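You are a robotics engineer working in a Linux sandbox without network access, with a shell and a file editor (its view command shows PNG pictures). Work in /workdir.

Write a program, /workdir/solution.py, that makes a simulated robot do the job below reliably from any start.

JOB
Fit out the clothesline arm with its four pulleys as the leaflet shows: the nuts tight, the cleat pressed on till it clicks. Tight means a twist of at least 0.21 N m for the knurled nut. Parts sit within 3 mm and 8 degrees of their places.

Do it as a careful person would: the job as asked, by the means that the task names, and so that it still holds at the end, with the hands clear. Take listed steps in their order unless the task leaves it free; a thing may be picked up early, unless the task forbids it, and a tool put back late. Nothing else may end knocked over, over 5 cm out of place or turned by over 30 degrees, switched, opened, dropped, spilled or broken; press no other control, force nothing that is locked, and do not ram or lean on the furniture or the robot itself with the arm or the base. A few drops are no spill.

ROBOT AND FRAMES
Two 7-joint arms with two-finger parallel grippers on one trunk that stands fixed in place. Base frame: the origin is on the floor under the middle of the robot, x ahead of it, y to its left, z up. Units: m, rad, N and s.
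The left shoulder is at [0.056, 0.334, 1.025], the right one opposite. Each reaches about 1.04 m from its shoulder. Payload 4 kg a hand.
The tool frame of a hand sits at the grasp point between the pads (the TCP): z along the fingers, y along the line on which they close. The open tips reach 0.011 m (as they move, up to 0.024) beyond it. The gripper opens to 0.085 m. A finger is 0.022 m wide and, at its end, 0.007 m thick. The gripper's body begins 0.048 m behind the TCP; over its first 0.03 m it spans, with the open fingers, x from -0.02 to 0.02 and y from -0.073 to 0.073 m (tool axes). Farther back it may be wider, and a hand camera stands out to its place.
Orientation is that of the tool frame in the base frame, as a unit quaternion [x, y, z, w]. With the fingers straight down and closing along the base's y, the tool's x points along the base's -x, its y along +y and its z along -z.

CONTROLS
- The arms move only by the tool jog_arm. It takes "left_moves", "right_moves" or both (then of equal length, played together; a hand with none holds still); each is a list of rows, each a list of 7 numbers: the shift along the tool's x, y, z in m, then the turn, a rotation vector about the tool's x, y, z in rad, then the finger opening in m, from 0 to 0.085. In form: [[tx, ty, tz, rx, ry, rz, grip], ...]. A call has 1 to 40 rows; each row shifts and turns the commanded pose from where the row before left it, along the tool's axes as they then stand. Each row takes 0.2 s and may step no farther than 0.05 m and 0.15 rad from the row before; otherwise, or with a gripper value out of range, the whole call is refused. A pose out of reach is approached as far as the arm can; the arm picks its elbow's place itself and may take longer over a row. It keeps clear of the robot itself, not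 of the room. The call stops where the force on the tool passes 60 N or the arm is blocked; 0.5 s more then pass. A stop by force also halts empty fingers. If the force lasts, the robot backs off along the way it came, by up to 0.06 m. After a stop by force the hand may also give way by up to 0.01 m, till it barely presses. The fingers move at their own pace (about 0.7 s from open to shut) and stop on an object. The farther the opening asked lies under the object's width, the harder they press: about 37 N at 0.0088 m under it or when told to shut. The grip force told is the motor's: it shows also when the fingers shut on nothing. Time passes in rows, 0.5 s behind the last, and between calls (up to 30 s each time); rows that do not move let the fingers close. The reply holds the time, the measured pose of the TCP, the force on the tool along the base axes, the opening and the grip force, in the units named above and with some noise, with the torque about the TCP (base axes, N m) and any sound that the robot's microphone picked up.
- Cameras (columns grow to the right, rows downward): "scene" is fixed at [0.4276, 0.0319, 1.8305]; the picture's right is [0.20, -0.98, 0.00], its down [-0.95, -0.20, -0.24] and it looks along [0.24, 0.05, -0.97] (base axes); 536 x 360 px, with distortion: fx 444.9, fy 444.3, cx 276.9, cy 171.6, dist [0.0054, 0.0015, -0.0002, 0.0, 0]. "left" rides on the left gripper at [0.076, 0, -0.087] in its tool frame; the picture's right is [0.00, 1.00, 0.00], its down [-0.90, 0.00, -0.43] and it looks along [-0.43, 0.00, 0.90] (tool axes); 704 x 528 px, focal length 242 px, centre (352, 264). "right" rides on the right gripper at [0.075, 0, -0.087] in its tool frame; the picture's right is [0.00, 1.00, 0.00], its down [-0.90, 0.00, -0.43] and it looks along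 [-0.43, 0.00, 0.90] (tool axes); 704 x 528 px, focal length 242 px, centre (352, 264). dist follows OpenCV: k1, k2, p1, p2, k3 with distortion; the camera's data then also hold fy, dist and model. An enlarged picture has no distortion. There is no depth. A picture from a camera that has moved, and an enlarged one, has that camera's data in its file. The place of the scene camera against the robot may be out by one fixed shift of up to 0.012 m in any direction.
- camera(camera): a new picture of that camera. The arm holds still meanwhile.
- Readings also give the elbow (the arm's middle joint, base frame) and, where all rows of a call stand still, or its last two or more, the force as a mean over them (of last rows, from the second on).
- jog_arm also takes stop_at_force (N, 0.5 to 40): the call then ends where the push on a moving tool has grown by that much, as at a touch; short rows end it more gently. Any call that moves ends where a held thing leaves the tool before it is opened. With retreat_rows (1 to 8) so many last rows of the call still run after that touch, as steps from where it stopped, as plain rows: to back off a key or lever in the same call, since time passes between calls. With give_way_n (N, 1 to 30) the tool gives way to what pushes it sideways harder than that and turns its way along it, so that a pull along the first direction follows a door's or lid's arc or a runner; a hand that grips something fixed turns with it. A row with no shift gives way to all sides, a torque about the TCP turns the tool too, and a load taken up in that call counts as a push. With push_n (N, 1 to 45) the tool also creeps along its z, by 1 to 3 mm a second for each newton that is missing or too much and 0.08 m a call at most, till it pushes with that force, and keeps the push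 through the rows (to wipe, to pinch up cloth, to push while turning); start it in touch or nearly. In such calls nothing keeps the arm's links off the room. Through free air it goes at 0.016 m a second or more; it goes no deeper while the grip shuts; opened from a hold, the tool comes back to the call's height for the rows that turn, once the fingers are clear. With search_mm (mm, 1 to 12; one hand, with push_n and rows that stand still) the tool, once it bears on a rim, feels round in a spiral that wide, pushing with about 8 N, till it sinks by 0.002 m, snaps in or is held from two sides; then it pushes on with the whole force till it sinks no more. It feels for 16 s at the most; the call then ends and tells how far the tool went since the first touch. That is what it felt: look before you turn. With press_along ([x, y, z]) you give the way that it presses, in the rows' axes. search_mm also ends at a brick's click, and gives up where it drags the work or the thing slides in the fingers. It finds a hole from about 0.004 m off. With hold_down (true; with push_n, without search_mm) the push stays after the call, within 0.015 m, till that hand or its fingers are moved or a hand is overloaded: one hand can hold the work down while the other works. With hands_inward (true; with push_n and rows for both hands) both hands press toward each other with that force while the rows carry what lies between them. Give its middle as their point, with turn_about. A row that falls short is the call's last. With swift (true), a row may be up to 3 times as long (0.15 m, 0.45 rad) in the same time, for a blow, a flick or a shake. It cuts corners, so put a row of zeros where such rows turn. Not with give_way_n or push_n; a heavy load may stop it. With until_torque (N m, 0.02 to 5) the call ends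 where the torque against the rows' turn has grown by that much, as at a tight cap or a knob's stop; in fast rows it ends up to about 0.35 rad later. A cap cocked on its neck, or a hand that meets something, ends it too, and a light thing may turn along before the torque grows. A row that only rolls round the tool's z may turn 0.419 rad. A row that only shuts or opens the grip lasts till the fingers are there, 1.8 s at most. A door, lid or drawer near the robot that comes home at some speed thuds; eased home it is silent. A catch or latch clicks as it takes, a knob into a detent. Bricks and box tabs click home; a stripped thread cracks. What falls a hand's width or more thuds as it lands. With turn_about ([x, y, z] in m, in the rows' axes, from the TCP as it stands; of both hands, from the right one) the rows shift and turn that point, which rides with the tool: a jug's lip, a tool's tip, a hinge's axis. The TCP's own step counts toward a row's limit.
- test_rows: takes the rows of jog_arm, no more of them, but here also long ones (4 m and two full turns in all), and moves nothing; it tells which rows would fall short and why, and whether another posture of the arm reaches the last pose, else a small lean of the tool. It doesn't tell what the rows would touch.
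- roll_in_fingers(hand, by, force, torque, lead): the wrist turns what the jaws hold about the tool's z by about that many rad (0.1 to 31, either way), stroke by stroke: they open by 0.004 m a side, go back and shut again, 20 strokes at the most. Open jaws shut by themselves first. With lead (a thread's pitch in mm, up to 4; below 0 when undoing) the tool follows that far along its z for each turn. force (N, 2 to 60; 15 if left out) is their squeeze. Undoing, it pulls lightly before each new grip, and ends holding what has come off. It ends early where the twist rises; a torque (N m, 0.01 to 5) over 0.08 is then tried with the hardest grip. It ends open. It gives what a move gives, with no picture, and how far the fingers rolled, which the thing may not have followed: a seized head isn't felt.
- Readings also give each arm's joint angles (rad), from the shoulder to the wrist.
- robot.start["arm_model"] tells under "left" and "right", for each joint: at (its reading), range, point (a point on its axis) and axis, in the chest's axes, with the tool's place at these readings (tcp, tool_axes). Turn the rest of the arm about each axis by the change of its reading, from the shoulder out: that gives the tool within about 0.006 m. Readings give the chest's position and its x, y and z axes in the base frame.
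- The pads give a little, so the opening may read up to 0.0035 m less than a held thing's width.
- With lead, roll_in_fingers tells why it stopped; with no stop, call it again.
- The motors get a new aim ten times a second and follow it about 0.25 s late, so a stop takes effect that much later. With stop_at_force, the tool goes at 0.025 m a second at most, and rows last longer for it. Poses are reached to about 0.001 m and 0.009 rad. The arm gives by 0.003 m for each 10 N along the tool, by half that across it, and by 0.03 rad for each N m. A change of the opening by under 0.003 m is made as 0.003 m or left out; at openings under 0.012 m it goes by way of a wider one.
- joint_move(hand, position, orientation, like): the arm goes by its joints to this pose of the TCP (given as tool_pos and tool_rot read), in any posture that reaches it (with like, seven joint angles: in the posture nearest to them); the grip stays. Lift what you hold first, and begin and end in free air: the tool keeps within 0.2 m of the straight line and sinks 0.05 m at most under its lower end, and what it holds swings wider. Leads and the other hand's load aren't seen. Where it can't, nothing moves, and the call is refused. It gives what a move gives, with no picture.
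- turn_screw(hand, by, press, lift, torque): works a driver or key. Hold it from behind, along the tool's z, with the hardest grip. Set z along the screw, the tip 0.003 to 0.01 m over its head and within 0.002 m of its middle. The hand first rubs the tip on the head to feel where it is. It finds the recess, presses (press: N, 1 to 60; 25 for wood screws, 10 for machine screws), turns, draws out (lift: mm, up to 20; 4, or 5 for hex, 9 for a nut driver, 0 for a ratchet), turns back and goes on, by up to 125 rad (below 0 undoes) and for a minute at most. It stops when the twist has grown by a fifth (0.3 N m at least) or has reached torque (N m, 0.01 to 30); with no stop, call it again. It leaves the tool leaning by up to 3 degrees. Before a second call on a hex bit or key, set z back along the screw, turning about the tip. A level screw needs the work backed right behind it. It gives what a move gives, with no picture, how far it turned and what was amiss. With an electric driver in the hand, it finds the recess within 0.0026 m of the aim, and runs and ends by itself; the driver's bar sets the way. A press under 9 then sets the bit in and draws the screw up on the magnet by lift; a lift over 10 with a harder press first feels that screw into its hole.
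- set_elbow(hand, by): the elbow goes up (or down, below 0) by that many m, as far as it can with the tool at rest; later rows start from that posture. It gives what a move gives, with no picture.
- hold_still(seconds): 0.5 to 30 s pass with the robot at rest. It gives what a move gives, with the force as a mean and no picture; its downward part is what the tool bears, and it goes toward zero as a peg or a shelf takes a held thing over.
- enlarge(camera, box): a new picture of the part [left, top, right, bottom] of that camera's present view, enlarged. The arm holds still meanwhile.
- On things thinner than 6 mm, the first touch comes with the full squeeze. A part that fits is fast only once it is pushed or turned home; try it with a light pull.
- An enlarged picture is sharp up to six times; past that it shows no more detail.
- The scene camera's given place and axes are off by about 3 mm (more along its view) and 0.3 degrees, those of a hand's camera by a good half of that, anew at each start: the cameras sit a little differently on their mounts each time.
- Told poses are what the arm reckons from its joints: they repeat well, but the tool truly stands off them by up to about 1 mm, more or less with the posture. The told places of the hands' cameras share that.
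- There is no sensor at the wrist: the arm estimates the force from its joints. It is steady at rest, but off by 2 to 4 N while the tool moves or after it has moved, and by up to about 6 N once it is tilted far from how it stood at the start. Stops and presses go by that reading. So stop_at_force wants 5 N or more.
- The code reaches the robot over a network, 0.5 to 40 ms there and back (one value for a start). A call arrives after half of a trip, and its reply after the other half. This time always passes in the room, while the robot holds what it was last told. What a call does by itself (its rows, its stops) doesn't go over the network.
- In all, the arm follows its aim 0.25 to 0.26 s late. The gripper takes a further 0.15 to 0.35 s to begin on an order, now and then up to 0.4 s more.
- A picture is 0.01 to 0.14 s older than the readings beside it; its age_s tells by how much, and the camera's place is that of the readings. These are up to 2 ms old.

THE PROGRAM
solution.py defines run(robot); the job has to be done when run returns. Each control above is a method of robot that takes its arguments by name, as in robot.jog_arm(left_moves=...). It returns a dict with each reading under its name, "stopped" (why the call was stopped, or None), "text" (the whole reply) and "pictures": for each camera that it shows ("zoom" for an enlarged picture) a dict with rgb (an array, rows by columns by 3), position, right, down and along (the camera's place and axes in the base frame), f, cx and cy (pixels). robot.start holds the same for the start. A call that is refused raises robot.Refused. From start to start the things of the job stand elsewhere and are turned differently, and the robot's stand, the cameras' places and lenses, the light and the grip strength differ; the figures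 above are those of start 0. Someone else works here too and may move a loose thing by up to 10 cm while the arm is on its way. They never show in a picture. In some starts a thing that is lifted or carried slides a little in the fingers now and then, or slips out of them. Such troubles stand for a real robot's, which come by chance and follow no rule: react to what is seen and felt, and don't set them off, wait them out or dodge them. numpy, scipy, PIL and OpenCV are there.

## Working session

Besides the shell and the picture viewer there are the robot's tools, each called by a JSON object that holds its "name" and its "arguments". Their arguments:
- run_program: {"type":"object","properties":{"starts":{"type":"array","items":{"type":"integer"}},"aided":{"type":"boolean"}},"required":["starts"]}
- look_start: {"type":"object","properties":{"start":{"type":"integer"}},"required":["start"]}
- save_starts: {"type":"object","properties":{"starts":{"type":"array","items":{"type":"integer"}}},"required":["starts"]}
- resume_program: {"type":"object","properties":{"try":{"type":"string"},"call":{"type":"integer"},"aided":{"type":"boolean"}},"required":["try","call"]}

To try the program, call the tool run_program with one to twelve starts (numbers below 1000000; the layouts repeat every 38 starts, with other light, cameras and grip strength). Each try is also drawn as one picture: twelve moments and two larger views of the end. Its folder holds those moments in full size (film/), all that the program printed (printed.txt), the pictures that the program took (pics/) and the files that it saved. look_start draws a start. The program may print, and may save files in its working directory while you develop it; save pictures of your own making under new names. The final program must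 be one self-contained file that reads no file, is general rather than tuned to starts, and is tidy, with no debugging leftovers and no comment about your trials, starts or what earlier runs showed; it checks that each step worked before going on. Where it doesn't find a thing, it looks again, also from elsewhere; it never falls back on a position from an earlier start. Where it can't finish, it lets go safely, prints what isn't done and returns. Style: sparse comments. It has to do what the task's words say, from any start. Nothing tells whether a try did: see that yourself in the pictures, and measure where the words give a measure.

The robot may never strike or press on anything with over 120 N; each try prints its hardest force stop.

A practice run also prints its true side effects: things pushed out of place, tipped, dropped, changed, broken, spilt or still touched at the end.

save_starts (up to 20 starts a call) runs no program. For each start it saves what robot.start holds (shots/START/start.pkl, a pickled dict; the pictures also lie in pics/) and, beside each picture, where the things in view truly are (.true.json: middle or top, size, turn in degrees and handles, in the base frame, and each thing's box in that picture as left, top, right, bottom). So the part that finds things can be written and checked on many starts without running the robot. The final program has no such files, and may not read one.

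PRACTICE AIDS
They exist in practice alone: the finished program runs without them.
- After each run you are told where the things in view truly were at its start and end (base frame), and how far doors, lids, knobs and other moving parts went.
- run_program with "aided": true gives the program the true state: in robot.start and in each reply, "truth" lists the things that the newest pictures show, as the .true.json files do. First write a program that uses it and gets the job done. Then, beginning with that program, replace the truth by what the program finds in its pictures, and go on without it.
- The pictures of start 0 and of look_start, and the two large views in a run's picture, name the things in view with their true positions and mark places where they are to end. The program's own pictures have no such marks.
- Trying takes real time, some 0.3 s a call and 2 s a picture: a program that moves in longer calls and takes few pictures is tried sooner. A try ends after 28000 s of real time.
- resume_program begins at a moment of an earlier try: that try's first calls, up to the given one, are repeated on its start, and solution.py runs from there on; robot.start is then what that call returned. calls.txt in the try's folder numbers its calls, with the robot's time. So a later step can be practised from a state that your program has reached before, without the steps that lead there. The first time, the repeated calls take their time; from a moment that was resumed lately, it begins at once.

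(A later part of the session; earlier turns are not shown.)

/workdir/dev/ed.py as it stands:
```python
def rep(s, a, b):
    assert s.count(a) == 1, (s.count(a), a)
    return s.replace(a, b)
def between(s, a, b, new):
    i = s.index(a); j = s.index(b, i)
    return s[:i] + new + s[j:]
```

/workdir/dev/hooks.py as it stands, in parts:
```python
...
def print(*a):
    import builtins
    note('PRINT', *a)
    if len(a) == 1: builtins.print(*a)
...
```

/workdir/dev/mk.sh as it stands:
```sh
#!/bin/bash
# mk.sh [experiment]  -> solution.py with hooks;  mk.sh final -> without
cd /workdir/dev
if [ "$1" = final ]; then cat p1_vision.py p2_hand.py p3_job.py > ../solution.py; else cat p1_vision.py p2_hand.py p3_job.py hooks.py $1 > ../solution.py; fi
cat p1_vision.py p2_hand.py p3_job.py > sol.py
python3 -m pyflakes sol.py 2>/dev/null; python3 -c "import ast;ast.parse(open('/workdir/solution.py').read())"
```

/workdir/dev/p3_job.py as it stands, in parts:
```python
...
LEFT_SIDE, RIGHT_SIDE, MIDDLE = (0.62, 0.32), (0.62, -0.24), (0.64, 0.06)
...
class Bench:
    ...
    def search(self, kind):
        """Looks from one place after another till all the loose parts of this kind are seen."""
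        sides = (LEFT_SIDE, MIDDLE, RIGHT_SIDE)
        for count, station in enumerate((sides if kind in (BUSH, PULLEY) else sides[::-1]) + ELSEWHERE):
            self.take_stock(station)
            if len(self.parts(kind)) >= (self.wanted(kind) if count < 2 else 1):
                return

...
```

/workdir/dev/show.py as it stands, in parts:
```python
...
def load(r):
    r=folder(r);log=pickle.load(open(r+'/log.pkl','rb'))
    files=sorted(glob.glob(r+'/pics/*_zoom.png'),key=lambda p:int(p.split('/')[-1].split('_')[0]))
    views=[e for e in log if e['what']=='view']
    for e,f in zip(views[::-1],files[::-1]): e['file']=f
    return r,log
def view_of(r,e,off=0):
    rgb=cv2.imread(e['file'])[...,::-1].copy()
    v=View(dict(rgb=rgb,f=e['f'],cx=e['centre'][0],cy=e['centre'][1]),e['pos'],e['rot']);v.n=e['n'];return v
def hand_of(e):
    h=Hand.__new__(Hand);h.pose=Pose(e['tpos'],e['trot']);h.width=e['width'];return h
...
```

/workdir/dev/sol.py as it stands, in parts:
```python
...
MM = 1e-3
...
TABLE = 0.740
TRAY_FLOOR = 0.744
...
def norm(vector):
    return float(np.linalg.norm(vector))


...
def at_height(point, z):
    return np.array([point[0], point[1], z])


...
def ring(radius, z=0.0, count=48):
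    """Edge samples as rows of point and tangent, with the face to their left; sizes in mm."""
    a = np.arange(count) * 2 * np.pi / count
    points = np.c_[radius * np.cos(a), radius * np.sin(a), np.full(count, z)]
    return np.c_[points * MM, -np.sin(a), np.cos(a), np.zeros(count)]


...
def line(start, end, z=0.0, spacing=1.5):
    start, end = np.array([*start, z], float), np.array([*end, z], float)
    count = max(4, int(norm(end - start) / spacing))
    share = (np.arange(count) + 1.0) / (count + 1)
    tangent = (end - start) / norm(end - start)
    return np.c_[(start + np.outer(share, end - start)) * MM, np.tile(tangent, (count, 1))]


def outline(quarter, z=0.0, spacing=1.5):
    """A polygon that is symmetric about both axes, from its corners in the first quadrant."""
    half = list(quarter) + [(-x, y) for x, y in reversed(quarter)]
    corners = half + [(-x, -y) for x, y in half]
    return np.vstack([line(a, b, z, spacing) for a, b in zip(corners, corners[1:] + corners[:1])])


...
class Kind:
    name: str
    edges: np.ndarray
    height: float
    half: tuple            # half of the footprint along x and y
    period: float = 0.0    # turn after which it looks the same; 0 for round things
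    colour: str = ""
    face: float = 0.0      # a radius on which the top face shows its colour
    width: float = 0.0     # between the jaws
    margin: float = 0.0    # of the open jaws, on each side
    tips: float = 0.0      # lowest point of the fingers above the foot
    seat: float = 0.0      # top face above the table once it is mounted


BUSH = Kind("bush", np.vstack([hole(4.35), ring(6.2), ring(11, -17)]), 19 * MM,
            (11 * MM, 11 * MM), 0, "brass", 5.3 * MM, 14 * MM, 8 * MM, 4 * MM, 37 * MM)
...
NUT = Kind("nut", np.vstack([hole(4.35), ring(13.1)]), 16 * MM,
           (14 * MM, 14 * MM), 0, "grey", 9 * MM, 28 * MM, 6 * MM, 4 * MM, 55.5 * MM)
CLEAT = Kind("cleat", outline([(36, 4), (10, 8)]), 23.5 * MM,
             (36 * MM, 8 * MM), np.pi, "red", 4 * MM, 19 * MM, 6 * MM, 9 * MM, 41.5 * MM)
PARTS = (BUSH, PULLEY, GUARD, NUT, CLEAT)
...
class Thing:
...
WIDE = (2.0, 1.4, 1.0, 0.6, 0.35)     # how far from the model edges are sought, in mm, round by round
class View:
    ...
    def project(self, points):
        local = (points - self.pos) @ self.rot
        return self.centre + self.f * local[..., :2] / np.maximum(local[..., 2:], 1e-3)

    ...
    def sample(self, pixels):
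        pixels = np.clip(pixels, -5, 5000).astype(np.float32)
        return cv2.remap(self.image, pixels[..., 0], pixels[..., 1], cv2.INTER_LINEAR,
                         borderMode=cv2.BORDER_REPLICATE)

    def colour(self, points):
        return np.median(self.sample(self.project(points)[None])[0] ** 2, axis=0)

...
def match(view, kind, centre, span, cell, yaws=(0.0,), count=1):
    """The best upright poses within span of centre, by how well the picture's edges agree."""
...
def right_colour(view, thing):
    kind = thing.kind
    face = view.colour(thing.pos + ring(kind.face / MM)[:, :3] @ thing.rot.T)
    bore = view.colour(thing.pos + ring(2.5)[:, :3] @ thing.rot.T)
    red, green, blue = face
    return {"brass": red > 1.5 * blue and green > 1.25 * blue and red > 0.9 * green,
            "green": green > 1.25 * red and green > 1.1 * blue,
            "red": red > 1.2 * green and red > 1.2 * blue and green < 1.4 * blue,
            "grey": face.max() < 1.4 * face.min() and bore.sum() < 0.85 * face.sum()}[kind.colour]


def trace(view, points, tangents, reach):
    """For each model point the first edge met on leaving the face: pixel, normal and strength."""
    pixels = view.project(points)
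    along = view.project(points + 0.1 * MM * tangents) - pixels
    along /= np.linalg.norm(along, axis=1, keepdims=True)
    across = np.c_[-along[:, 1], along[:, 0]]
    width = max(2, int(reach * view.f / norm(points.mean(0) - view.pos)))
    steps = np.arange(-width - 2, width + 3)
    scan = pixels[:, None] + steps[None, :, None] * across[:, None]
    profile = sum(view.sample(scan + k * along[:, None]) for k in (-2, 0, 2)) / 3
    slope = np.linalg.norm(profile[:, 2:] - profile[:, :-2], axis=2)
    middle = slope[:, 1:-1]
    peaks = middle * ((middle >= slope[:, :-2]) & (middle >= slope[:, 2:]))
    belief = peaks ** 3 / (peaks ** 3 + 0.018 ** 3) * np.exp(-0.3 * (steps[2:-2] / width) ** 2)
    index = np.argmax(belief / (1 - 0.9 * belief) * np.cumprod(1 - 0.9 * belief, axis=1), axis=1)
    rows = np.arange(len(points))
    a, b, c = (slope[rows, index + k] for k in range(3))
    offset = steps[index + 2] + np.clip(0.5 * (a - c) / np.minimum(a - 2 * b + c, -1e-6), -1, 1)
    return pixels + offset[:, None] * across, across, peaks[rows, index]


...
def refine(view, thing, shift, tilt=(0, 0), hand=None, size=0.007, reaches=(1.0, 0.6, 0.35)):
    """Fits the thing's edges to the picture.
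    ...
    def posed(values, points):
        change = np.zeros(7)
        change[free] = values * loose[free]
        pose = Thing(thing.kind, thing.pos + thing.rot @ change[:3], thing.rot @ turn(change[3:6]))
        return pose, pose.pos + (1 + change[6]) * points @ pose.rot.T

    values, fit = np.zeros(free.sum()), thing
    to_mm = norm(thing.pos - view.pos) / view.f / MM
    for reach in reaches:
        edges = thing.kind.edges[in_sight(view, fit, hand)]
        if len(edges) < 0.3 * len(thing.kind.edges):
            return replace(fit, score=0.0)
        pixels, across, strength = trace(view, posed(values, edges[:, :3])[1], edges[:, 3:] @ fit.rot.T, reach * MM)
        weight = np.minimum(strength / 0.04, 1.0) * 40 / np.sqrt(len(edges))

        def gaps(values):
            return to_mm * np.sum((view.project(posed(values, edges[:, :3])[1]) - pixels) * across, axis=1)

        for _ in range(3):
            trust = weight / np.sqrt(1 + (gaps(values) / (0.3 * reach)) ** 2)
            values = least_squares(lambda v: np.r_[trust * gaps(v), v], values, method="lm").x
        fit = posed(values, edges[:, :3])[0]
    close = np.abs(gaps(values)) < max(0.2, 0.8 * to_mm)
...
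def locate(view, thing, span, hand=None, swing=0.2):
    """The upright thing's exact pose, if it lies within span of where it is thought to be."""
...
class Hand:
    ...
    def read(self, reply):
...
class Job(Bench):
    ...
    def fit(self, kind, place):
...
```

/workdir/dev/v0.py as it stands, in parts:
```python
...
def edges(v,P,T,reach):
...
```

View /tmp/a.png

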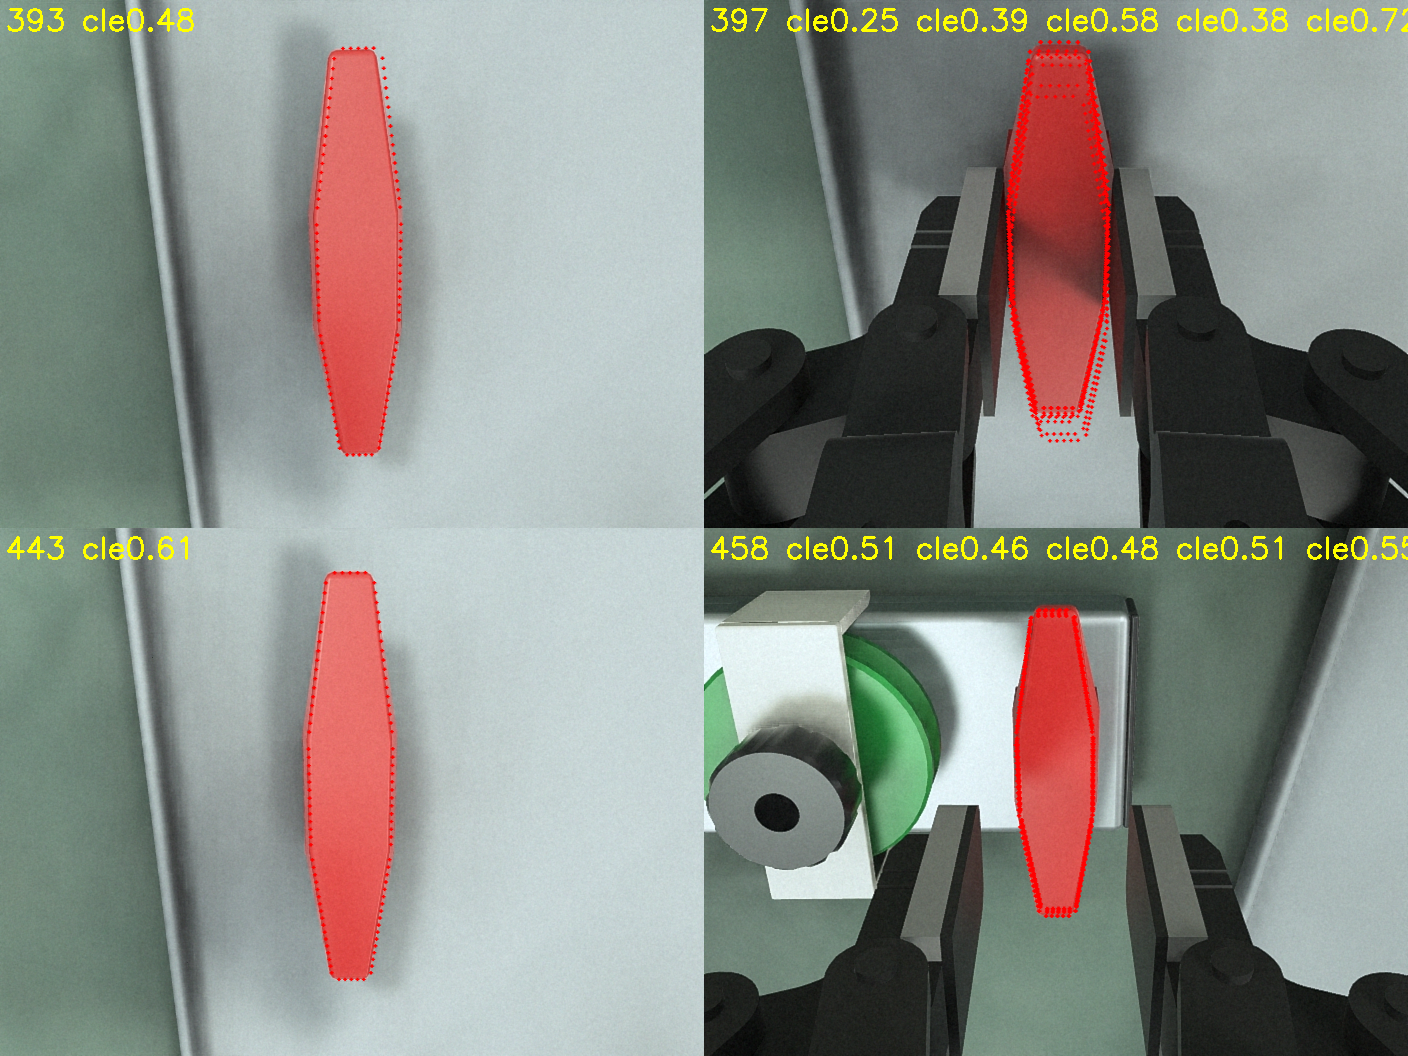

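```bash
cd /workdir/dev; cat > t15.py <<'E'
from show import *
import re
def cleat_views():
    for r in sorted(glob.glob('/workdir/runs/02[03]_start*')):
        r,log=load(r)
        for f in log:
            if f['what']=='fit' and f['kind']=='cleat' and tuple(f['loose'])==(2,2,0.5):
                e=[e for e in log if e['what']=='view' and e['n']==f['n']][0]
                yield r,e,f
if __name__=='__main__':
  for r,e,f in cleat_views():
    v=view_of(r,e);t=Thing(CLEAT,f['pos'].copy(),f['rot']);t.pos[2]=0.7675
    g=np.arange(-42,42,0.05);h=np.arange(-13,13,0.05)
    P=t.pos+np.stack(np.broadcast_arrays(g[:,None],h[None],-1.0),-1)*MM@t.rot.T
    im=v.sample(v.project(P))**2
    red=(im[...,0]-im[...,1])
    m=(red>0.5*np.median(red[700:1000,220:300])).astype(np.uint8)
    c=max(cv2.findContours(m,cv2.RETR_EXTERNAL,cv2.CHAIN_APPROX_NONE)[0],key=len)[:,0]
    pts=np.c_[g[c[:,1]],h[c[:,0]]][::5]
    def res(p):
        x0,y0,a,L,w0,w1,s=p
        q=(pts-(x0,y0))@np.array([[np.cos(a),-np.sin(a)],[np.sin(a),np.cos(a)]]);x,y=np.abs(q).T
        return np.maximum(x-L,y-np.minimum(w1,w1+(w0-w1)*(x-s)/(L-s)))
    o=least_squares(res,[0,0,0,36,4.5,9,10],loss='cauchy',f_scale=0.1)
    print(r[-11:],e['n'],o.x*(1,1,57.3,1,1,1,1),f"s{f['score']:.2f}",(v.pos-t.pos)@t.rot*1e3)
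E
python3 t15.py
```

```text
/020_start0 440 [-0.43  0.05 -0.9  36.01  4.06  8.49 10.37] s0.58 [  3.77   0.84 153.7 ]
/020_start1 459 [ 0.04  0.16  0.25 35.96  4.03  8.59  9.74] s0.71 [  4.78  -1.35 151.96]
020_start11 416 [-0.14  0.04 -0.94 36.11  4.05  8.7   9.98] s0.48 [  5.06  -1.58 153.62]
020_start11 430 [-0.    0.18  0.27 36.08  4.03  8.73  9.86] s0.64 [  5.95  -2.   153.57]
020_start12 363 [ 0.49  0.05  0.17 35.7   4.06  8.44 10.01] s0.73 [  7.77  -0.73 151.8 ]
020_start15 422 [-0.19 -0.2   0.12 36.01  4.06  8.71 10.03] s0.86 [ -6.17  -0.71 152.72]
/020_start2 415 [-0.09  0.29  0.09 36.22  4.07  8.73  9.82] s0.74 [  5.13   0.85 152.68]
/020_start4 432 [-0.28  0.27 -0.2  36.16  4.07  8.6  10.01] s0.88 [  4.99  -0.67 151.62]
/020_start5 404 [-0.25 -0.2   0.22 36.22  4.06  8.62 10.25] s0.84 [ -5.37  -0.36 152.45]
/020_start6 413 [-0.17  0.06 -0.79 35.87  4.06  8.5  10.  ] s0.55 [  5.73  -0.79 151.1 ]
/020_start6 427 [-0.14  0.12 -0.72 35.84  4.06  8.5  10.07] s0.58 [  6.7   -1.02 152.43]
/020_start8 388 [ 0.11 -0.31  0.24 35.77  3.83  8.62 10.06] s0.84 [ -5.42  -3.64 152.44]
023_start10 354 [ 0.03 -0.12  0.19 35.63  4.03  8.53 10.05] s0.69 [ -2.06   0.05 153.08]
023_start13 406 [-0.46  0.01 -0.82 36.19  4.07  8.55 10.26] s0.62 [  4.49  -1.84 151.59]
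023_start14 381 [ 0.04  0.03 -0.07 35.72  4.16  8.6   9.9 ] s0.89 [  4.68  -1.79 154.2 ]
023_start16 405 [ 0.35  0.23  0.13 36.31  4.05  8.57 10.45] s0.84 [  1.5    1.5  151.47]
023_start17 353 [-0.38 -0.12  0.25 35.83  4.06  8.59 10.24] s0.83 [ -5.53   1.5  150.69]
023_start18 390 [-0.03 -0.32  0.08 35.86  4.06  8.62 10.24] s0.74 [ -3.5   -0.14 150.69]
023_start19 423 [-0.34  0.34 -0.13 36.07  4.05  8.71 10.06] s0.95 [  3.03  -0.68 153.13]
023_start41 440 [ 0.07  0.28  0.25 36.02  4.04  8.82 10.04] s0.63 [  5.97   0.76 155.71]
023_start47 422 [ 0.05  0.19  0.33 36.09  4.03  8.79 10.04] s0.67 [  0.59  -1.01 155.76]
023_start49 393 [ 0.02  0.44  1.02 36.02  4.04  8.67  9.97] s0.48 [  6.48   1.18 155.17]
023_start49 443 [ 0.15  0.25 -0.2  36.11  4.03  8.74  9.85] s0.61 [  5.5   -1.52 155.05]
023_start53 404 [-0.21 -0.28  0.23 35.93  3.97  8.7   9.96] s0.82 [ -4.47  -1.2  153.39]
/023_start7 380 [-0.3  -0.09 -0.85 36.13  4.02  8.75 10.15] s0.54 [  4.25  -3.01 150.81]
```

```bash
cd /workdir/dev; cat > t16.py <<'E'
from show import *
for run,n in (('023_start49',38),('023_start49',88)):
    r,log=load(run);e=[e for e in log if e['what']=='view' and e['n']==n][0];v=view_of(r,e)
    c=np.array([*LEFT_SIDE,TABLE])
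    for kind in (BUSH,NUT):
        for t in match(v,kind,at_height(c,TRAY_FLOOR+kind.height),(0.25,0.37),MM,count=7):
            if t.score>0.45: print(kind.name,t.pos*1e3,round(t.score,2),right_colour(v,t),v.colour(t.pos+ring(kind.face/MM)[:,:3]),v.colour(t.pos+ring(9.3,-17)[:,:3]),v.colour(t.pos+ring(2.5)[:,:3]))
    if n==38: cv2.imwrite('/tmp/a.png',cv2.resize(v.rgb[...,::-1],None,fx=1.6,fy=1.6))
E
python3 t16.py; cd ../runs; for k in bush pulley guard nut cleat; do echo -n "$k: "; grep -h "held $k" 02[03]_start*/notes.txt | sed 's/.* s\([01]\.[0-9]*\) .*/\1/' | sort | head -12 | tr '\n' ' '; echo; done
```

```text
bush [423. 429. 763.] 0.73 True [0.86 0.79 0.43] [0.85 0.76 0.42] [0.27 0.22 0.06]
bush [423. 267. 763.] 0.67 True [0.87 0.84 0.52] [0.93 0.88 0.52] [0.25 0.2  0.07]
bush [423. 321. 763.] 0.66 False [0.9  0.87 0.7 ] [0.98 0.98 0.82] [0.34 0.26 0.12]
bush [422. 374. 763.] 0.65 False [0.89 0.85 0.63] [0.97 0.95 0.68] [0.32 0.26 0.13]
bush [577. 299. 763.] 0.54 False [0.16 0.23 0.12] [0.31 0.77 0.39] [0.18 0.18 0.13]
bush [492. 396. 763.] 0.52 False [0.3  0.36 0.23] [0.38 0.86 0.46] [0.36 0.33 0.26]
bush [576. 397. 763.] 0.5 False [0.3  0.36 0.22] [0.32 0.82 0.41] [0.35 0.34 0.25]
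nut [422. 267. 760.] 0.63 False [0.91 0.86 0.58] [0.93 0.88 0.54] [0.26 0.2  0.07]
nut [422. 375. 760.] 0.62 False [0.92 0.89 0.62] [0.96 0.94 0.66] [0.27 0.23 0.11]
nut [422. 321. 760.] 0.61 True [0.94 0.9  0.72] [0.99 0.99 0.84] [0.31 0.24 0.12]
nut [422. 430. 760.] 0.56 False [0.92 0.89 0.6 ] [0.86 0.76 0.41] [0.26 0.21 0.06]
bush [422. 321. 763.] 0.63 False [0.94 0.92 0.78] [1.   0.99 0.81] [0.35 0.27 0.13]
bush [576. 299. 763.] 0.55 False [0.18 0.25 0.14] [0.32 0.8  0.4 ] [0.21 0.2  0.15]
bush [422. 375. 763.] 0.54 False [0.89 0.86 0.61] [0.93 0.9  0.57] [0.28 0.23 0.11]
bush [492. 397. 763.] 0.53 False [0.29 0.34 0.22] [0.39 0.88 0.47] [0.36 0.34 0.26]
bush [576. 397. 763.] 0.5 False [0.32 0.37 0.23] [0.33 0.84 0.42] [0.38 0.36 0.27]
bush [493. 299. 763.] 0.47 False [0.26 0.31 0.21] [0.38 0.8  0.44] [0.3  0.29 0.23]
nut [422. 322. 760.] 0.58 True [0.96 0.94 0.74] [0.99 0.98 0.81] [0.4  0.3  0.16]
nut [422. 376. 760.] 0.55 False [0.89 0.85 0.58] [0.94 0.9  0.58] [0.31 0.25 0.13]
bush: 0.92 0.95 0.96 0.96 0.96 0.97 0.97 0.97 0.97 0.97 0.97 0.97 
pulley: 0.83 0.83 0.84 0.85 0.85 0.86 0.86 0.86 0.86 0.87 0.87 0.87 
guard: 0.61 0.69 0.70 0.70 0.70 0.73 0.74 0.75 0.75 0.78 0.78 0.79 
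nut: 0.92 0.93 0.94 0.94 0.94 0.94 0.94 0.94 0.94 0.94 0.94 0.94 
cleat: 0.69 0.71 0.72 0.75 0.79 0.80 0.80 0.81 0.82 0.83 0.87 0.88 
```

View /tmp/a.png

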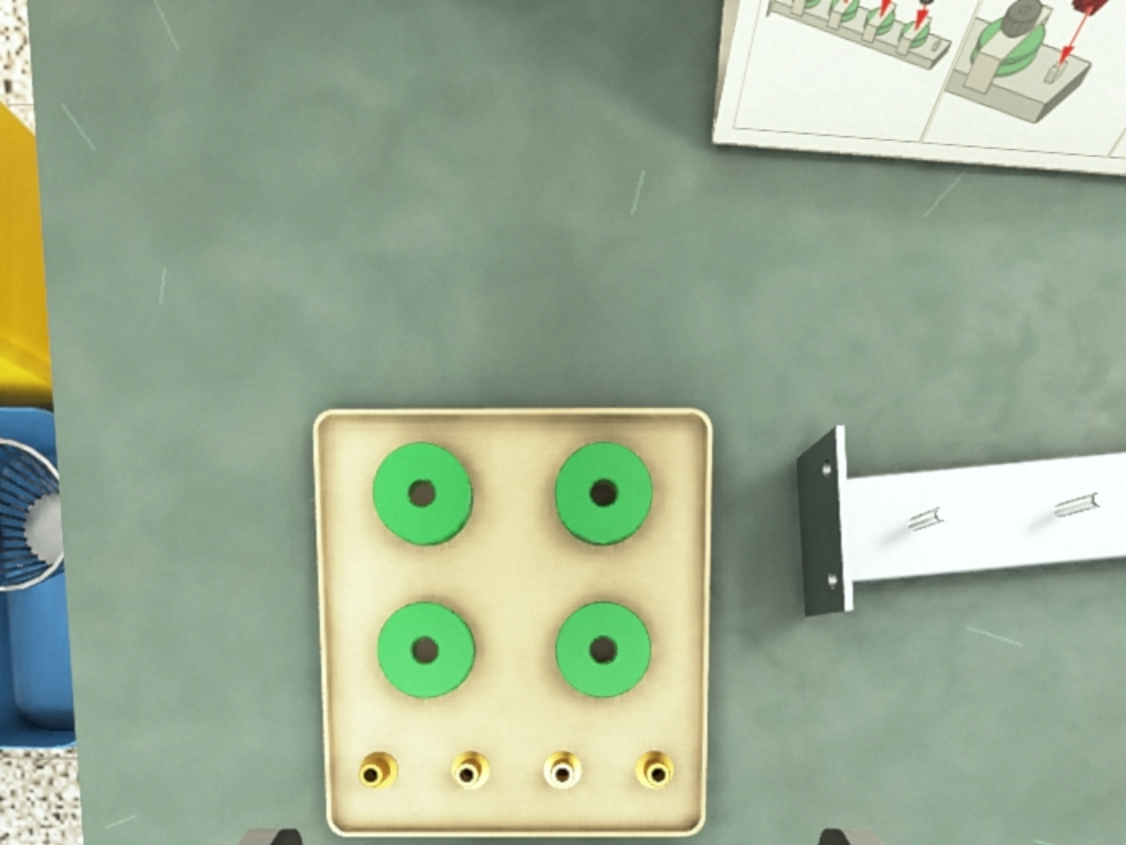

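```bash
cd /workdir/dev; cat > /tmp/e.py <<'E'
import sys; sys.path.insert(0,'/workdir/dev')
from ed import *
s=open('p1_vision.py').read()
s=rep(s,'''    count = max(4, int(norm(end - start) / spacing))
''','''    count = max(12, int(norm(end - start) / spacing))
''')
s=rep(s,'''    seat: float = 0.0      # top face above the table once it is mounted
''','''    seat: float = 0.0      # top face above the table once it is mounted
    faint: float = 0.018   # weaker edges are passed over
''')
s=rep(s,'''CLEAT = Kind("cleat", outline([(36, 4), (10, 8)]), 23.5 * MM,
             (36 * MM, 8 * MM), np.pi, "red", 4 * MM, 19 * MM, 6 * MM, 9 * MM, 41.5 * MM)''','''CLEAT = Kind("cleat", outline([(36, 4.05), (10, 8.65)], -1), 23.5 * MM,
             (36 * MM, 8 * MM), np.pi, "red", 4 * MM, 19 * MM, 6 * MM, 9 * MM, 41.5 * MM, faint=0.12)''')
s=rep(s,'''    return {"brass": red > 1.5 * blue and green > 1.25 * blue and red > 0.9 * green,
''','''    brass = red > 0.9 * green > 0.6 * red and (red > 1.5 * blue or bore[0] > 2 * bore[2])
    return {"brass": brass,
''')
s=rep(s,'''"grey": face.max() < 1.4 * face.min() and bore.sum() < 0.85 * face.sum()}''','''"grey": face.max() < 1.4 * face.min() and bore.sum() < 0.85 * face.sum() and not brass}''')
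s=rep(s,"def trace(view, points, tangents, reach):","def trace(view, points, tangents, reach, faint):")
s=rep(s,"(peaks ** 3 + 0.018 ** 3)","(peaks ** 3 + faint ** 3)")
s=rep(s,'''        pixels, across, strength = trace(view, posed(values, edges[:, :3])[1], edges[:, 3:] @ fit.rot.T, reach * MM)
''','''        pixels, across, strength = trace(view, posed(values, edges[:, :3])[1], edges[:, 3:] @ fit.rot.T,
                                         reach * MM, thing.kind.faint)
''')
open('p1_vision.py','w').write(s)
E
python3 /tmp/e.py; ./mk.sh; cat > t17.py <<'E'
from show import *
from t15 import cleat_views
import sol
def best(tries): return max(tries,key=lambda f:f.score)
for r,e,f in cleat_views():
    v=view_of(r,e);t=Thing(CLEAT,f['pos0'].copy(),f['rot0']);t.pos[2]=0.7675
    g=locate(v,t,12*MM,hand_of(e))
    out=f"{r[-11:]} take s{f['score']:.2f}->{g.score:.2f} d{(g.pos-f['pos'])@g.rot*1e3} "
    log=load(r)[1]
    e2=[x for x in log if x['what']=='view' and x['n']>e['n']][0]
    fs=[x for x in log if x['what']=='fit' and x['n']==e2['n']]
    if fs and tuple(fs[0]['loose'])==(1,1,0) and fs[0]['kind']=='cleat':
        v=view_of(r,e2);tr=[refine(v,Thing(CLEAT,x['pos0'],x['rot0']),(1,1,0),hand=hand_of(e2)) for x in fs]
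        out+=' hold '+' '.join(f"{((x.pos-fs[4]['pos0'])@e2['trot'])[0]*1e3:.1f}/{x.score:.2f}" for x in tr[2:8])
    e3=[x for x in log if x['what']=='view'][-1];fs=[x for x in log if x['what']=='fit' and x['n']==e3['n']]
    if fs and fs[0]['kind']=='cleat':
        v=view_of(r,e3);b=best([refine(v,Thing(CLEAT,x['pos0'],x['rot0']),(0.5,0.5,15),(0.03,0.03),hand_of(e3),reaches=WIDE) for x in fs])
        out+=f" end {max(x['score'] for x in fs):.2f}->{b.score:.2f} z{b.pos[2]*1e3-781.5:.1f}"
    print(out)
E
python3 t17.py
```

```text
/020_start0 take s0.58->0.50 d[-0.39  0.07  0.45]  hold -1.8/0.65 -1.5/0.56 0.4/0.47 1.7/0.41 2.0/0.41 2.7/0.38 end 0.85->0.59 z0.2
/020_start1 take s0.71->0.79 d[ 0.03 -0.13  0.19]  hold -1.1/0.65 -0.6/0.68 -0.6/0.69 1.2/0.42 2.2/0.42 3.8/0.48 end 0.74->0.64 z1.0
020_start11 take s0.48->0.68 d[-0.08  0.26  0.24]  end 0.70->0.69 z1.1
020_start11 take s0.64->0.75 d[ 0.02 -0.11  0.18]  hold -1.4/0.71 -1.0/0.70 0.6/0.58 -0.1/0.53 1.9/0.42 3.3/0.42 end 0.70->0.69 z1.1
020_start12 take s0.73->0.55 d[ 0.58  0.08 -0.31]  hold -0.4/0.42 0.2/0.52 0.8/0.61 0.8/0.52 2.8/0.46 4.2/0.37 end 0.88->0.60 z-2.3
020_start15 take s0.86->0.55 d[-0.05 -0.19  0.1 ]  hold -1.1/0.64 -0.9/0.71 -0.3/0.64 1.0/0.68 1.6/0.50 2.5/0.28 end 0.76->0.56 z-0.9
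/020_start2 take s0.74->0.65 d[-0.09  0.51  0.3 ]  hold -1.2/0.70 -1.2/0.71 -0.3/0.61 1.3/0.59 1.3/0.61 3.1/0.46 end 0.73->0.63 z1.2
/020_start4 take s0.88->0.58 d[-0.13  0.33  0.29]  hold -1.7/0.68 -1.3/0.72 0.5/0.54 0.6/0.53 2.1/0.39 3.5/0.53 end 0.80->0.59 z1.9
/020_start5 take s0.84->0.53 d[-0.07 -0.12  0.09]  hold -1.7/0.70 -1.3/0.77 -0.4/0.71 0.7/0.59 0.7/0.57 4.1/0.31 end 0.71->0.66 z2.0
/020_start6 take s0.55->0.58 d[-0.03  0.09  0.17]  end 0.88->0.50 z2.5
/020_start6 take s0.58->0.60 d[-0.04  0.15  0.16]  hold -1.5/0.59 -0.9/0.69 0.8/0.51 0.9/0.50 3.3/0.56 3.9/0.56 end 0.88->0.50 z2.5
/020_start8 take s0.84->0.54 d[ 0.24 -0.17 -0.03]  hold -0.5/0.61 -0.4/0.64 0.0/0.65 1.4/0.57 1.4/0.52 3.1/0.42 end 0.82->0.65 z0.6
023_start10 take s0.69->0.55 d[-0.15  0.03  0.06]  hold -0.1/0.63 -0.1/0.62 0.3/0.69 1.9/0.58 1.1/0.68 2.9/0.42 end 0.93->0.68 z-0.6
023_start13 take s0.62->0.57 d[-0.45  0.04  0.49]  hold -1.8/0.73 -1.4/0.67 0.3/0.57 0.3/0.59 1.1/0.50 3.8/0.36 end 0.83->0.76 z7.3
023_start14 take s0.89->0.64 d[ 0.3   0.04 -0.47]  hold -1.6/0.60 -0.7/0.59 0.9/0.53 1.9/0.49 2.6/0.50 3.9/0.53 end 0.97->0.53 z0.0
023_start16 take s0.84->0.68 d[ 0.42 -0.07  0.36]  hold -1.7/0.69 -1.4/0.71 -0.8/0.61 0.8/0.64 1.9/0.36 2.5/0.37 end 0.65->0.67 z0.7
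023_start17 take s0.83->0.53 d[-0.33 -0.15 -0.11]  hold -0.7/0.65 -0.6/0.65 -0.2/0.71 1.5/0.60 1.5/0.51 2.2/0.42 end 0.71->0.71 z0.3
023_start18 take s0.74->0.53 d[-0.01 -0.19  0.15]  hold -0.7/0.62 -0.3/0.69 0.0/0.59 1.4/0.58 1.4/0.52 2.1/0.40 end 0.80->0.64 z-0.9
023_start19 take s0.95->0.64 d[-0.26  0.49  0.43]  hold -1.2/0.65 -0.8/0.70 -0.8/0.70 0.9/0.67 1.9/0.54 3.8/0.45 end 0.78->0.62 z-0.1
023_start41 take s0.63->0.49 d[0.07 0.25 0.19]  hold -0.8/0.73 -0.7/0.74 -0.3/0.72 1.2/0.59 2.5/0.42 3.6/0.41 end 0.86->0.64 z-1.0
023_start47 take s0.67->0.57 d[0.09 0.35 0.19]  hold -0.1/0.64 0.0/0.64 0.4/0.71 1.6/0.64 2.1/0.48 2.6/0.49 end 0.92->0.59 z0.1
023_start49 take s0.48->0.69 d[0.01 0.67 0.15]  hold -1.9/0.40 0.2/0.68 0.5/0.69 0.9/0.69 2.5/0.62 3.3/0.53 end 0.55->0.64 z1.3
023_start49 take s0.61->0.73 d[ 0.15 -0.03  0.59]  hold -1.2/0.61 -1.1/0.71 -0.6/0.70 1.0/0.61 1.6/0.48 3.6/0.46 end 0.55->0.64 z1.3
023_start53 take s0.82->0.48 d[-0.38 -0.38  0.32]  hold -1.8/0.43 -0.7/0.69 -0.3/0.63 0.9/0.47 1.8/0.40 2.7/0.26 end 0.80->0.69 z-0.6
/023_start7 take s0.54->0.55 d[-0.19  0.04  0.32]  hold -1.8/0.56 -1.1/0.66 0.7/0.47 2.0/0.36 2.5/0.37 3.2/0.37 end 0.78->0.60 z2.5
```

```bash
cd /workdir/dev; cat > t17.py <<'E'
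from show import *
from t15 import cleat_views
import sol
def best(tries): return max(tries,key=lambda f:f.score)
data=[]
for r,e,f in cleat_views():
    log=load(r)[1]
    e2=[x for x in log if x['what']=='view' and x['n']>e['n']][0]
    fs=[x for x in log if x['what']=='fit' and x['n']==e2['n']]
    if not (fs and tuple(fs[0]['loose'])==(1,1,0) and fs[0]['kind']=='cleat'): continue
    e3=[x for x in log if x['what']=='view'][-1];fs3=[x for x in log if x['what']=='fit' and x['n']==e3['n']]
    data.append((r,e,f,view_of(r,e),e2,fs,view_of(r,e2),e3,fs3,view_of(r,e3)))
def model(n):
    c=[(36,-4),(36,4),(10,8),(-10,8),(-36,4),(-36,-4),(-10,-8),(10,-8)]
    return np.vstack([line(a,b,0,8/n if a[0]==b[0] else 1.5) for a,b in zip(c,c[1:]+c[:1])])
for n,faint in ((12,.018),(12,.012),(12,.008),(24,.018),(24,.012)):
    K=replace(CLEAT,edges=model(n),faint=faint);A=[];B=[];C=[];X=[]
    for r,e,f,v,e2,fs,v2,e3,fs3,v3 in data:
        t=Thing(K,f['pos0'].copy(),f['rot0']);t.pos[2]=0.7675
        g=locate(v,t,12*MM,hand_of(e));A.append(g.score)
        tr=[refine(v2,Thing(K,x['pos0'],x['rot0']),(1,1,0),hand=hand_of(e2)) for x in fs]
        b=max(tr,key=lambda t:t.score-0.03*norm(t.pos-fs[4]['pos0'])/MM);B.append(b.score)
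        X.append((((b.pos-fs[4]['pos0'])@e2['trot'])[0]*1e3,b.score-max([t.score for t in tr if norm(t.pos-b.pos)>0.5*MM])))
        C.append(best([refine(v3,Thing(K,x['pos0'],x['rot0']),(0.5,0.5,15),(0.03,0.03),hand_of(e3),reaches=WIDE) for x in fs3]).score)
    print(n,faint,*[np.percentile(a,[0,25,50]) for a in (A,B,C)]);print('  x',np.array(X)[:,0].round(1));print('  lead',np.array(X)[:,1])
E
python3 t17.py
```

```text
12 0.018 [0.5  0.68 0.73] [0.67 0.76 0.81] [0.52 0.74 0.79]
  x [-0.2  1.8 -0.6  1.5 -0.2  0.3  1.1 -0.7  1.5  0.7  1.2  0.7  1.4  1.3  0.7  0.3 -0.  -0.  -0.5  1.2  0.1  1.  -0.3]
  lead [-0.02  0.04  0.13  0.16  0.01  0.03  0.08  0.03  0.1   0.17  0.12  0.15  0.15  0.03  0.42 -0.01  0.02  0.05 -0.05  0.03 -0.03  0.11  0.06]
12 0.012 [0.52 0.68 0.74] [0.67 0.77 0.81] [0.52 0.75 0.78]
  x [-1.   1.8 -0.6  1.6 -0.2  0.3  1.1 -0.7  1.5  0.7  1.2  0.7  1.4  1.3  0.7  0.3 -0.  -0.  -0.5  1.2  1.5  1.  -0.3]
  lead [ 0.09  0.07  0.09  0.17  0.01  0.03  0.14  0.17  0.1   0.18  0.14  0.19  0.15  0.03  0.42 -0.01  0.02  0.05 -0.03 -0.01  0.04  0.12  0.06]
12 0.008 [0.53 0.68 0.73] [0.71 0.75 0.81] [0.56 0.73 0.77]
  x [-1.1 -0.3 -0.6  1.6 -0.2  0.3  1.2 -0.7  1.5  0.7  1.2  0.7  1.4  1.3  0.7  0.3 -0.  -0.   2.3  1.2  1.5  1.  -0.3]
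  lead [ 0.13 -0.01  0.16  0.08  0.   -0.01  0.08  0.17  0.14  0.17  0.2   0.15  0.15  0.02  0.44  0.02  0.02  0.05  0.07  0.03  0.04  0.12  0.06]
24 0.018 [0.63 0.72 0.76] [0.67 0.76 0.82] [0.64 0.75 0.8 ]
  x [-1.1 -0.3 -0.6  1.6 -0.1  0.3  1.1 -0.7  0.7  0.3  1.2  0.2 -0.4 -0.9  0.7  0.4 -0.  -0.   1.7  1.6 -0.4  0.1 -0.3]
  lead [ 0.04  0.05  0.2   0.09 -0.02  0.15  0.    0.24  0.    0.04  0.13  0.02  0.06  0.04  0.14  0.06  0.01  0.12  0.09  0.08  0.11  0.02  0.06]
24 0.012 [0.63 0.71 0.77] [0.64 0.76 0.83] [0.61 0.75 0.8 ]
  x [-1.1 -0.3 -0.6  1.6 -0.1  0.3 -1.3 -0.7  1.4  0.3  1.2  0.2 -0.4 -0.9  0.7  0.4 -0.  -0.   1.7  1.6  0.   1.  -1.1]
  lead [ 0.08  0.11  0.19  0.14 -0.01  0.14  0.02  0.26  0.27  0.06  0.13 -0.01  0.06  0.04  0.15  0.01 -0.01  0.12  0.09  0.08  0.08  0.06  0.04]
```

```bash
cd /workdir/dev; cat > t18.py <<'E'
from show import *
from t15 import cleat_views
ims=[]
for i,(r,e,f) in enumerate(cleat_views()):
    log=load(r)[1]
    e2=[x for x in log if x['what']=='view' and x['n']>e['n']][0]
    fs=[x for x in log if x['what']=='fit' and x['n']==e2['n']]
    if not (fs and tuple(fs[0]['loose'])==(1,1,0) and fs[0]['kind']=='cleat'): continue
    v=view_of(r,e2);t=Thing(CLEAT,fs[4]['pos0'],fs[4]['rot0']);R=e2['trot']
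    g=np.arange(-42,42,0.1);h=np.arange(-7,7,0.1)
    P=t.pos+(g[:,None,None]*R[:,0]+h[None,:,None]*R[:,1])*MM
    im=(np.clip(v.sample(v.project(P))**2,0,1)*255).astype(np.uint8)
    for k in (60,780): im[k,:20]=(255,255,0);im[k,-20:]=(255,255,0)
    ims.append(np.vstack([im[:150],im[-150:]])[::-1])
out=np.vstack([np.hstack(ims[:8]),np.hstack(ims[8:16])])
cv2.imwrite('/tmp/a.png',cv2.resize(out[...,::-1],None,fx=1.5,fy=1.5))
E
python3 t18.py
```

```text
(no output)
```

View /tmp/a.png

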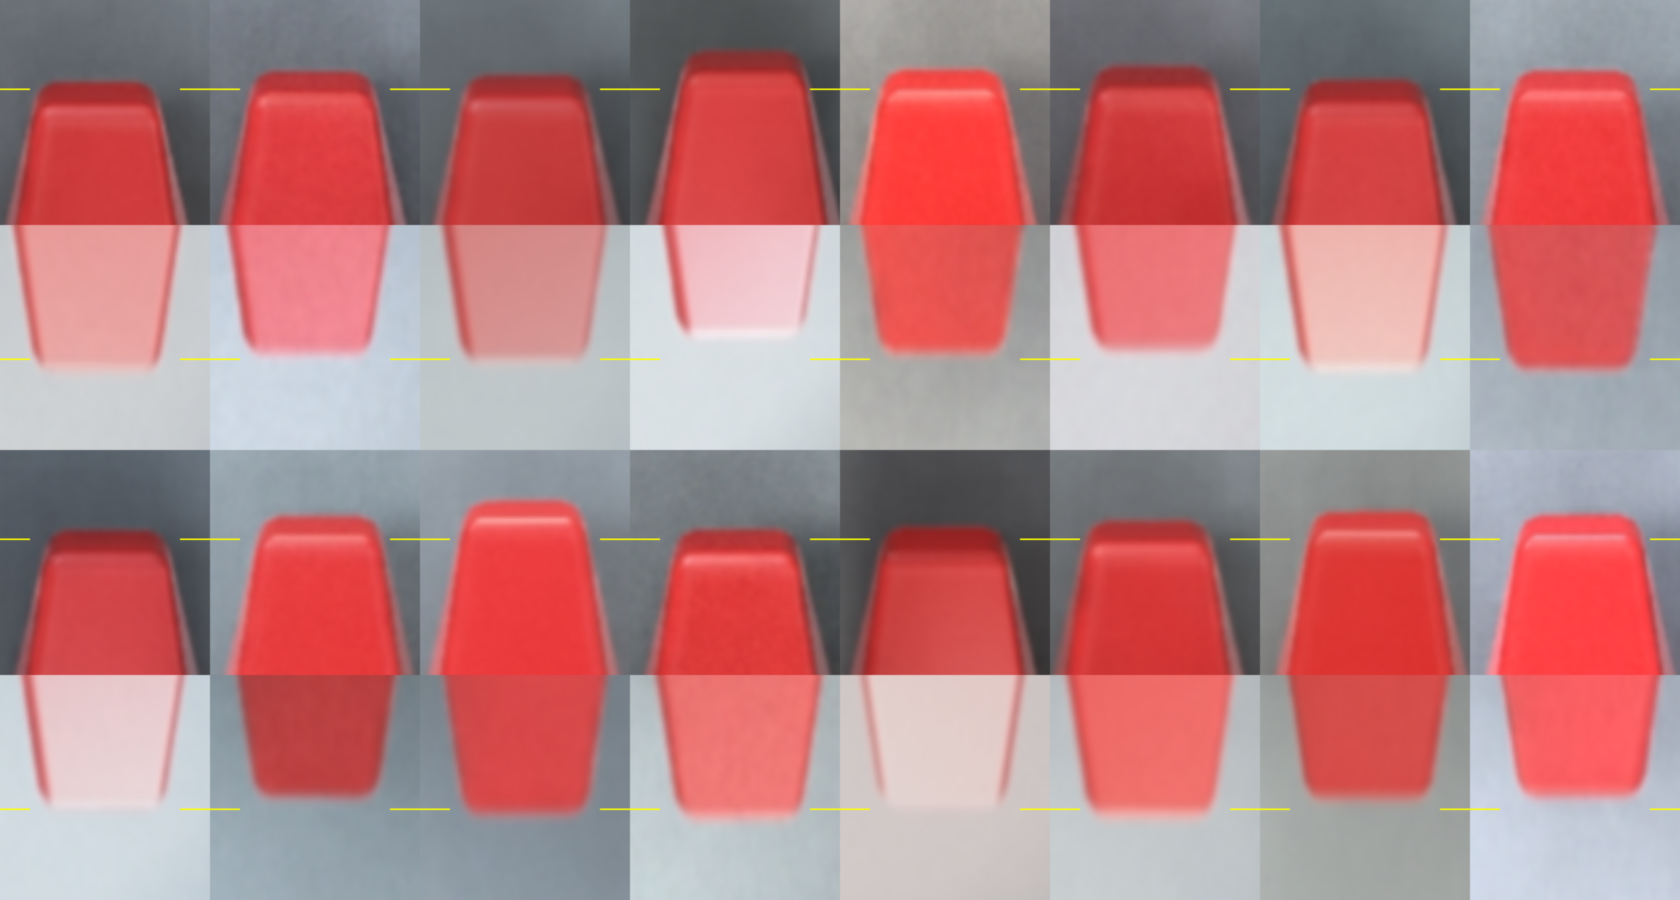

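```bash
cd /workdir/dev; cat > t19.py <<'E'
import glob,re,pickle,collections,numpy as np
np.set_printoptions(precision=2,suppress=True,linewidth=200)
rows=[]
num=lambda s:np.array([float(x) for x in s.split()])
for r in sorted(glob.glob('/workdir/runs/02[03]_start*')):
    L=[l for l in open(r+'/notes.txt').read().split('\n') if not l.startswith('    @')]
    log=pickle.load(open(r+'/log.pkl','rb'));V={e['n']:e for e in log if e['what']=='view'}
    for i,l in enumerate(L):
        if l.startswith('  held'):
            n=int(re.search(r'\[(\d+)\]',L[i-1]).group(1));e=V[n+1]
            p1,p0=(num(re.search(r' p\[(.*?)\]',L[i-k]).group(1)) for k in (2,3))
            par=num(re.search(r'par \[(.*?)\]',l).group(1))
            rows.append((r[-11:]+e['side'],l.split()[1],((p1-p0)@e['trot'])[0],par[0]))
G=collections.defaultdict(list)
for k,kind,d,p in rows: G[k,kind].append((d,p))
print('shift',np.percentile(np.abs([r[2] for r in rows]),[50,75,90,95,99,100]))
for kinds in (('bush','nut'),('pulley',),('guard',)):
    D=np.vstack([np.array(v)-np.mean(v,0) for (k,kind),v in G.items() if len(v)>1 and kind in kinds])
    s=(D[:,0]@D[:,1])/(D[:,0]@D[:,0]);print(kinds,len(D),'slope',s,'sd',D[:,1].std(),(D[:,1]-s*D[:,0]).std())
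for k in sorted({r[0] for r in rows})[:24]:
    print(k,' | '.join(kind[0]+' '+' '.join(f'{p:.1f}' for d,p in G[k,kind]) for kind in ('bush','pulley','guard','nut','cleat') if G[k,kind]))
E
python3 t19.py
```

```text
shift [0.09 0.15 0.44 0.62 1.08 1.41]
('bush', 'nut') 210 slope 0.21542042062949304 sd 0.2032877583584725 0.2009633113986419
('pulley',) 96 slope 0.2588882247022774 sd 0.27474751667060915 0.27030941373327705
('guard',) 83 slope 0.35048960446713817 sd 0.2838458629178561 0.262867623870682
/020_start0left b -0.1 0.1 -0.0 -0.2 | p -0.1 0.3 0.3 0.3 | g 0.4 | n -0.3 0.4 -0.2
/020_start0right g 0.1 0.4 0.1 0.5 | n 0.3 -0.1 0.6 -0.1 | c -0.1
/020_start1left b 0.1 0.7 0.4 0.7 | p 0.6 0.6 0.6 1.3 | g 0.5 | n 0.7 0.5 0.1 0.7
/020_start1right g 0.5 -0.1 0.5 | n -0.0 0.3 0.4 0.2 | c 1.9
/020_start2left b 0.1 -0.1 0.3 -0.1 | p -0.2 0.1 -0.2 -0.1 | n -0.0 -0.1 0.2
/020_start2right g 0.2 0.2 -0.2 -0.3 | n 0.1 -0.2 -0.1 -0.1 | c 1.9
/020_start3left b -0.2 0.1 0.3 -0.2 | p -0.1 0.4 -0.1 -0.3
/020_start4left b 0.0 0.2 0.1 -0.4 | p -0.0 0.1 0.2 -0.1 | n -0.2 0.3 0.1
/020_start4right g 0.0 -0.2 -0.1 -0.5 | n 0.0 -0.2 -0.2 0.0 | c 1.2
/020_start5left b -0.1 -0.1 -0.3 -0.2 | p -0.2 -0.4 0.1 -0.1 | g -0.1 | n -0.5 -0.2 0.0
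/020_start5right g 0.1 -1.1 -0.3 | n -0.4 -0.8 -0.8 -0.5 | c -0.3
/020_start6left b 0.3 -0.0 -0.1 0.1 | p -0.2 -0.2 -0.1 -0.2 | g 0.0 | n -0.5 -0.0
/020_start6right g 0.9 0.9 0.8 | n 0.3 0.5 0.2 | c 1.5
/020_start8left b 0.3 0.1 0.6 0.2 0.2 | p 0.6 0.5 0.4 0.6 | g 0.4 0.8 | n 0.6 0.4 | c 0.7
/020_start8right g -0.5 0.4 | n 0.0 -0.1
/020_start9left b -0.9 -0.6 -0.1 -0.2 | p -0.4 -0.6 -0.5 -0.3
/023_start7left b 0.2 0.4 0.6 -0.1 | p -0.1 0.2 -0.2 0.3 | g 0.2 | n 0.2 0.2
/023_start7right g 0.1 -0.7 0.3 | n -0.4 0.0 -0.1 | c 0.3
020_start11left b -0.2 0.6 0.0 | p -0.3 -0.3 1.0 0.7
020_start11right b 0.5 | g -0.4 -1.2 -0.6 0.4 | n 0.3 0.2 0.5 0.6 | c -0.6
020_start12left b 0.4 -0.3 0.3 -0.3 | p -0.2 0.3 0.3 -1.0 | n 0.4
020_start12right g 0.7 0.7 1.2 0.6 | n 0.7 0.9 0.7 0.2 | c 1.5
020_start15left b -0.1 -0.3 -0.1 | p 0.0 0.2 0.2 0.1 | n -0.3
020_start15right b 0.1 | g -0.3 0.6 0.8 0.5 | n 0.1 0.1 -0.2 0.5 | c 0.2
```

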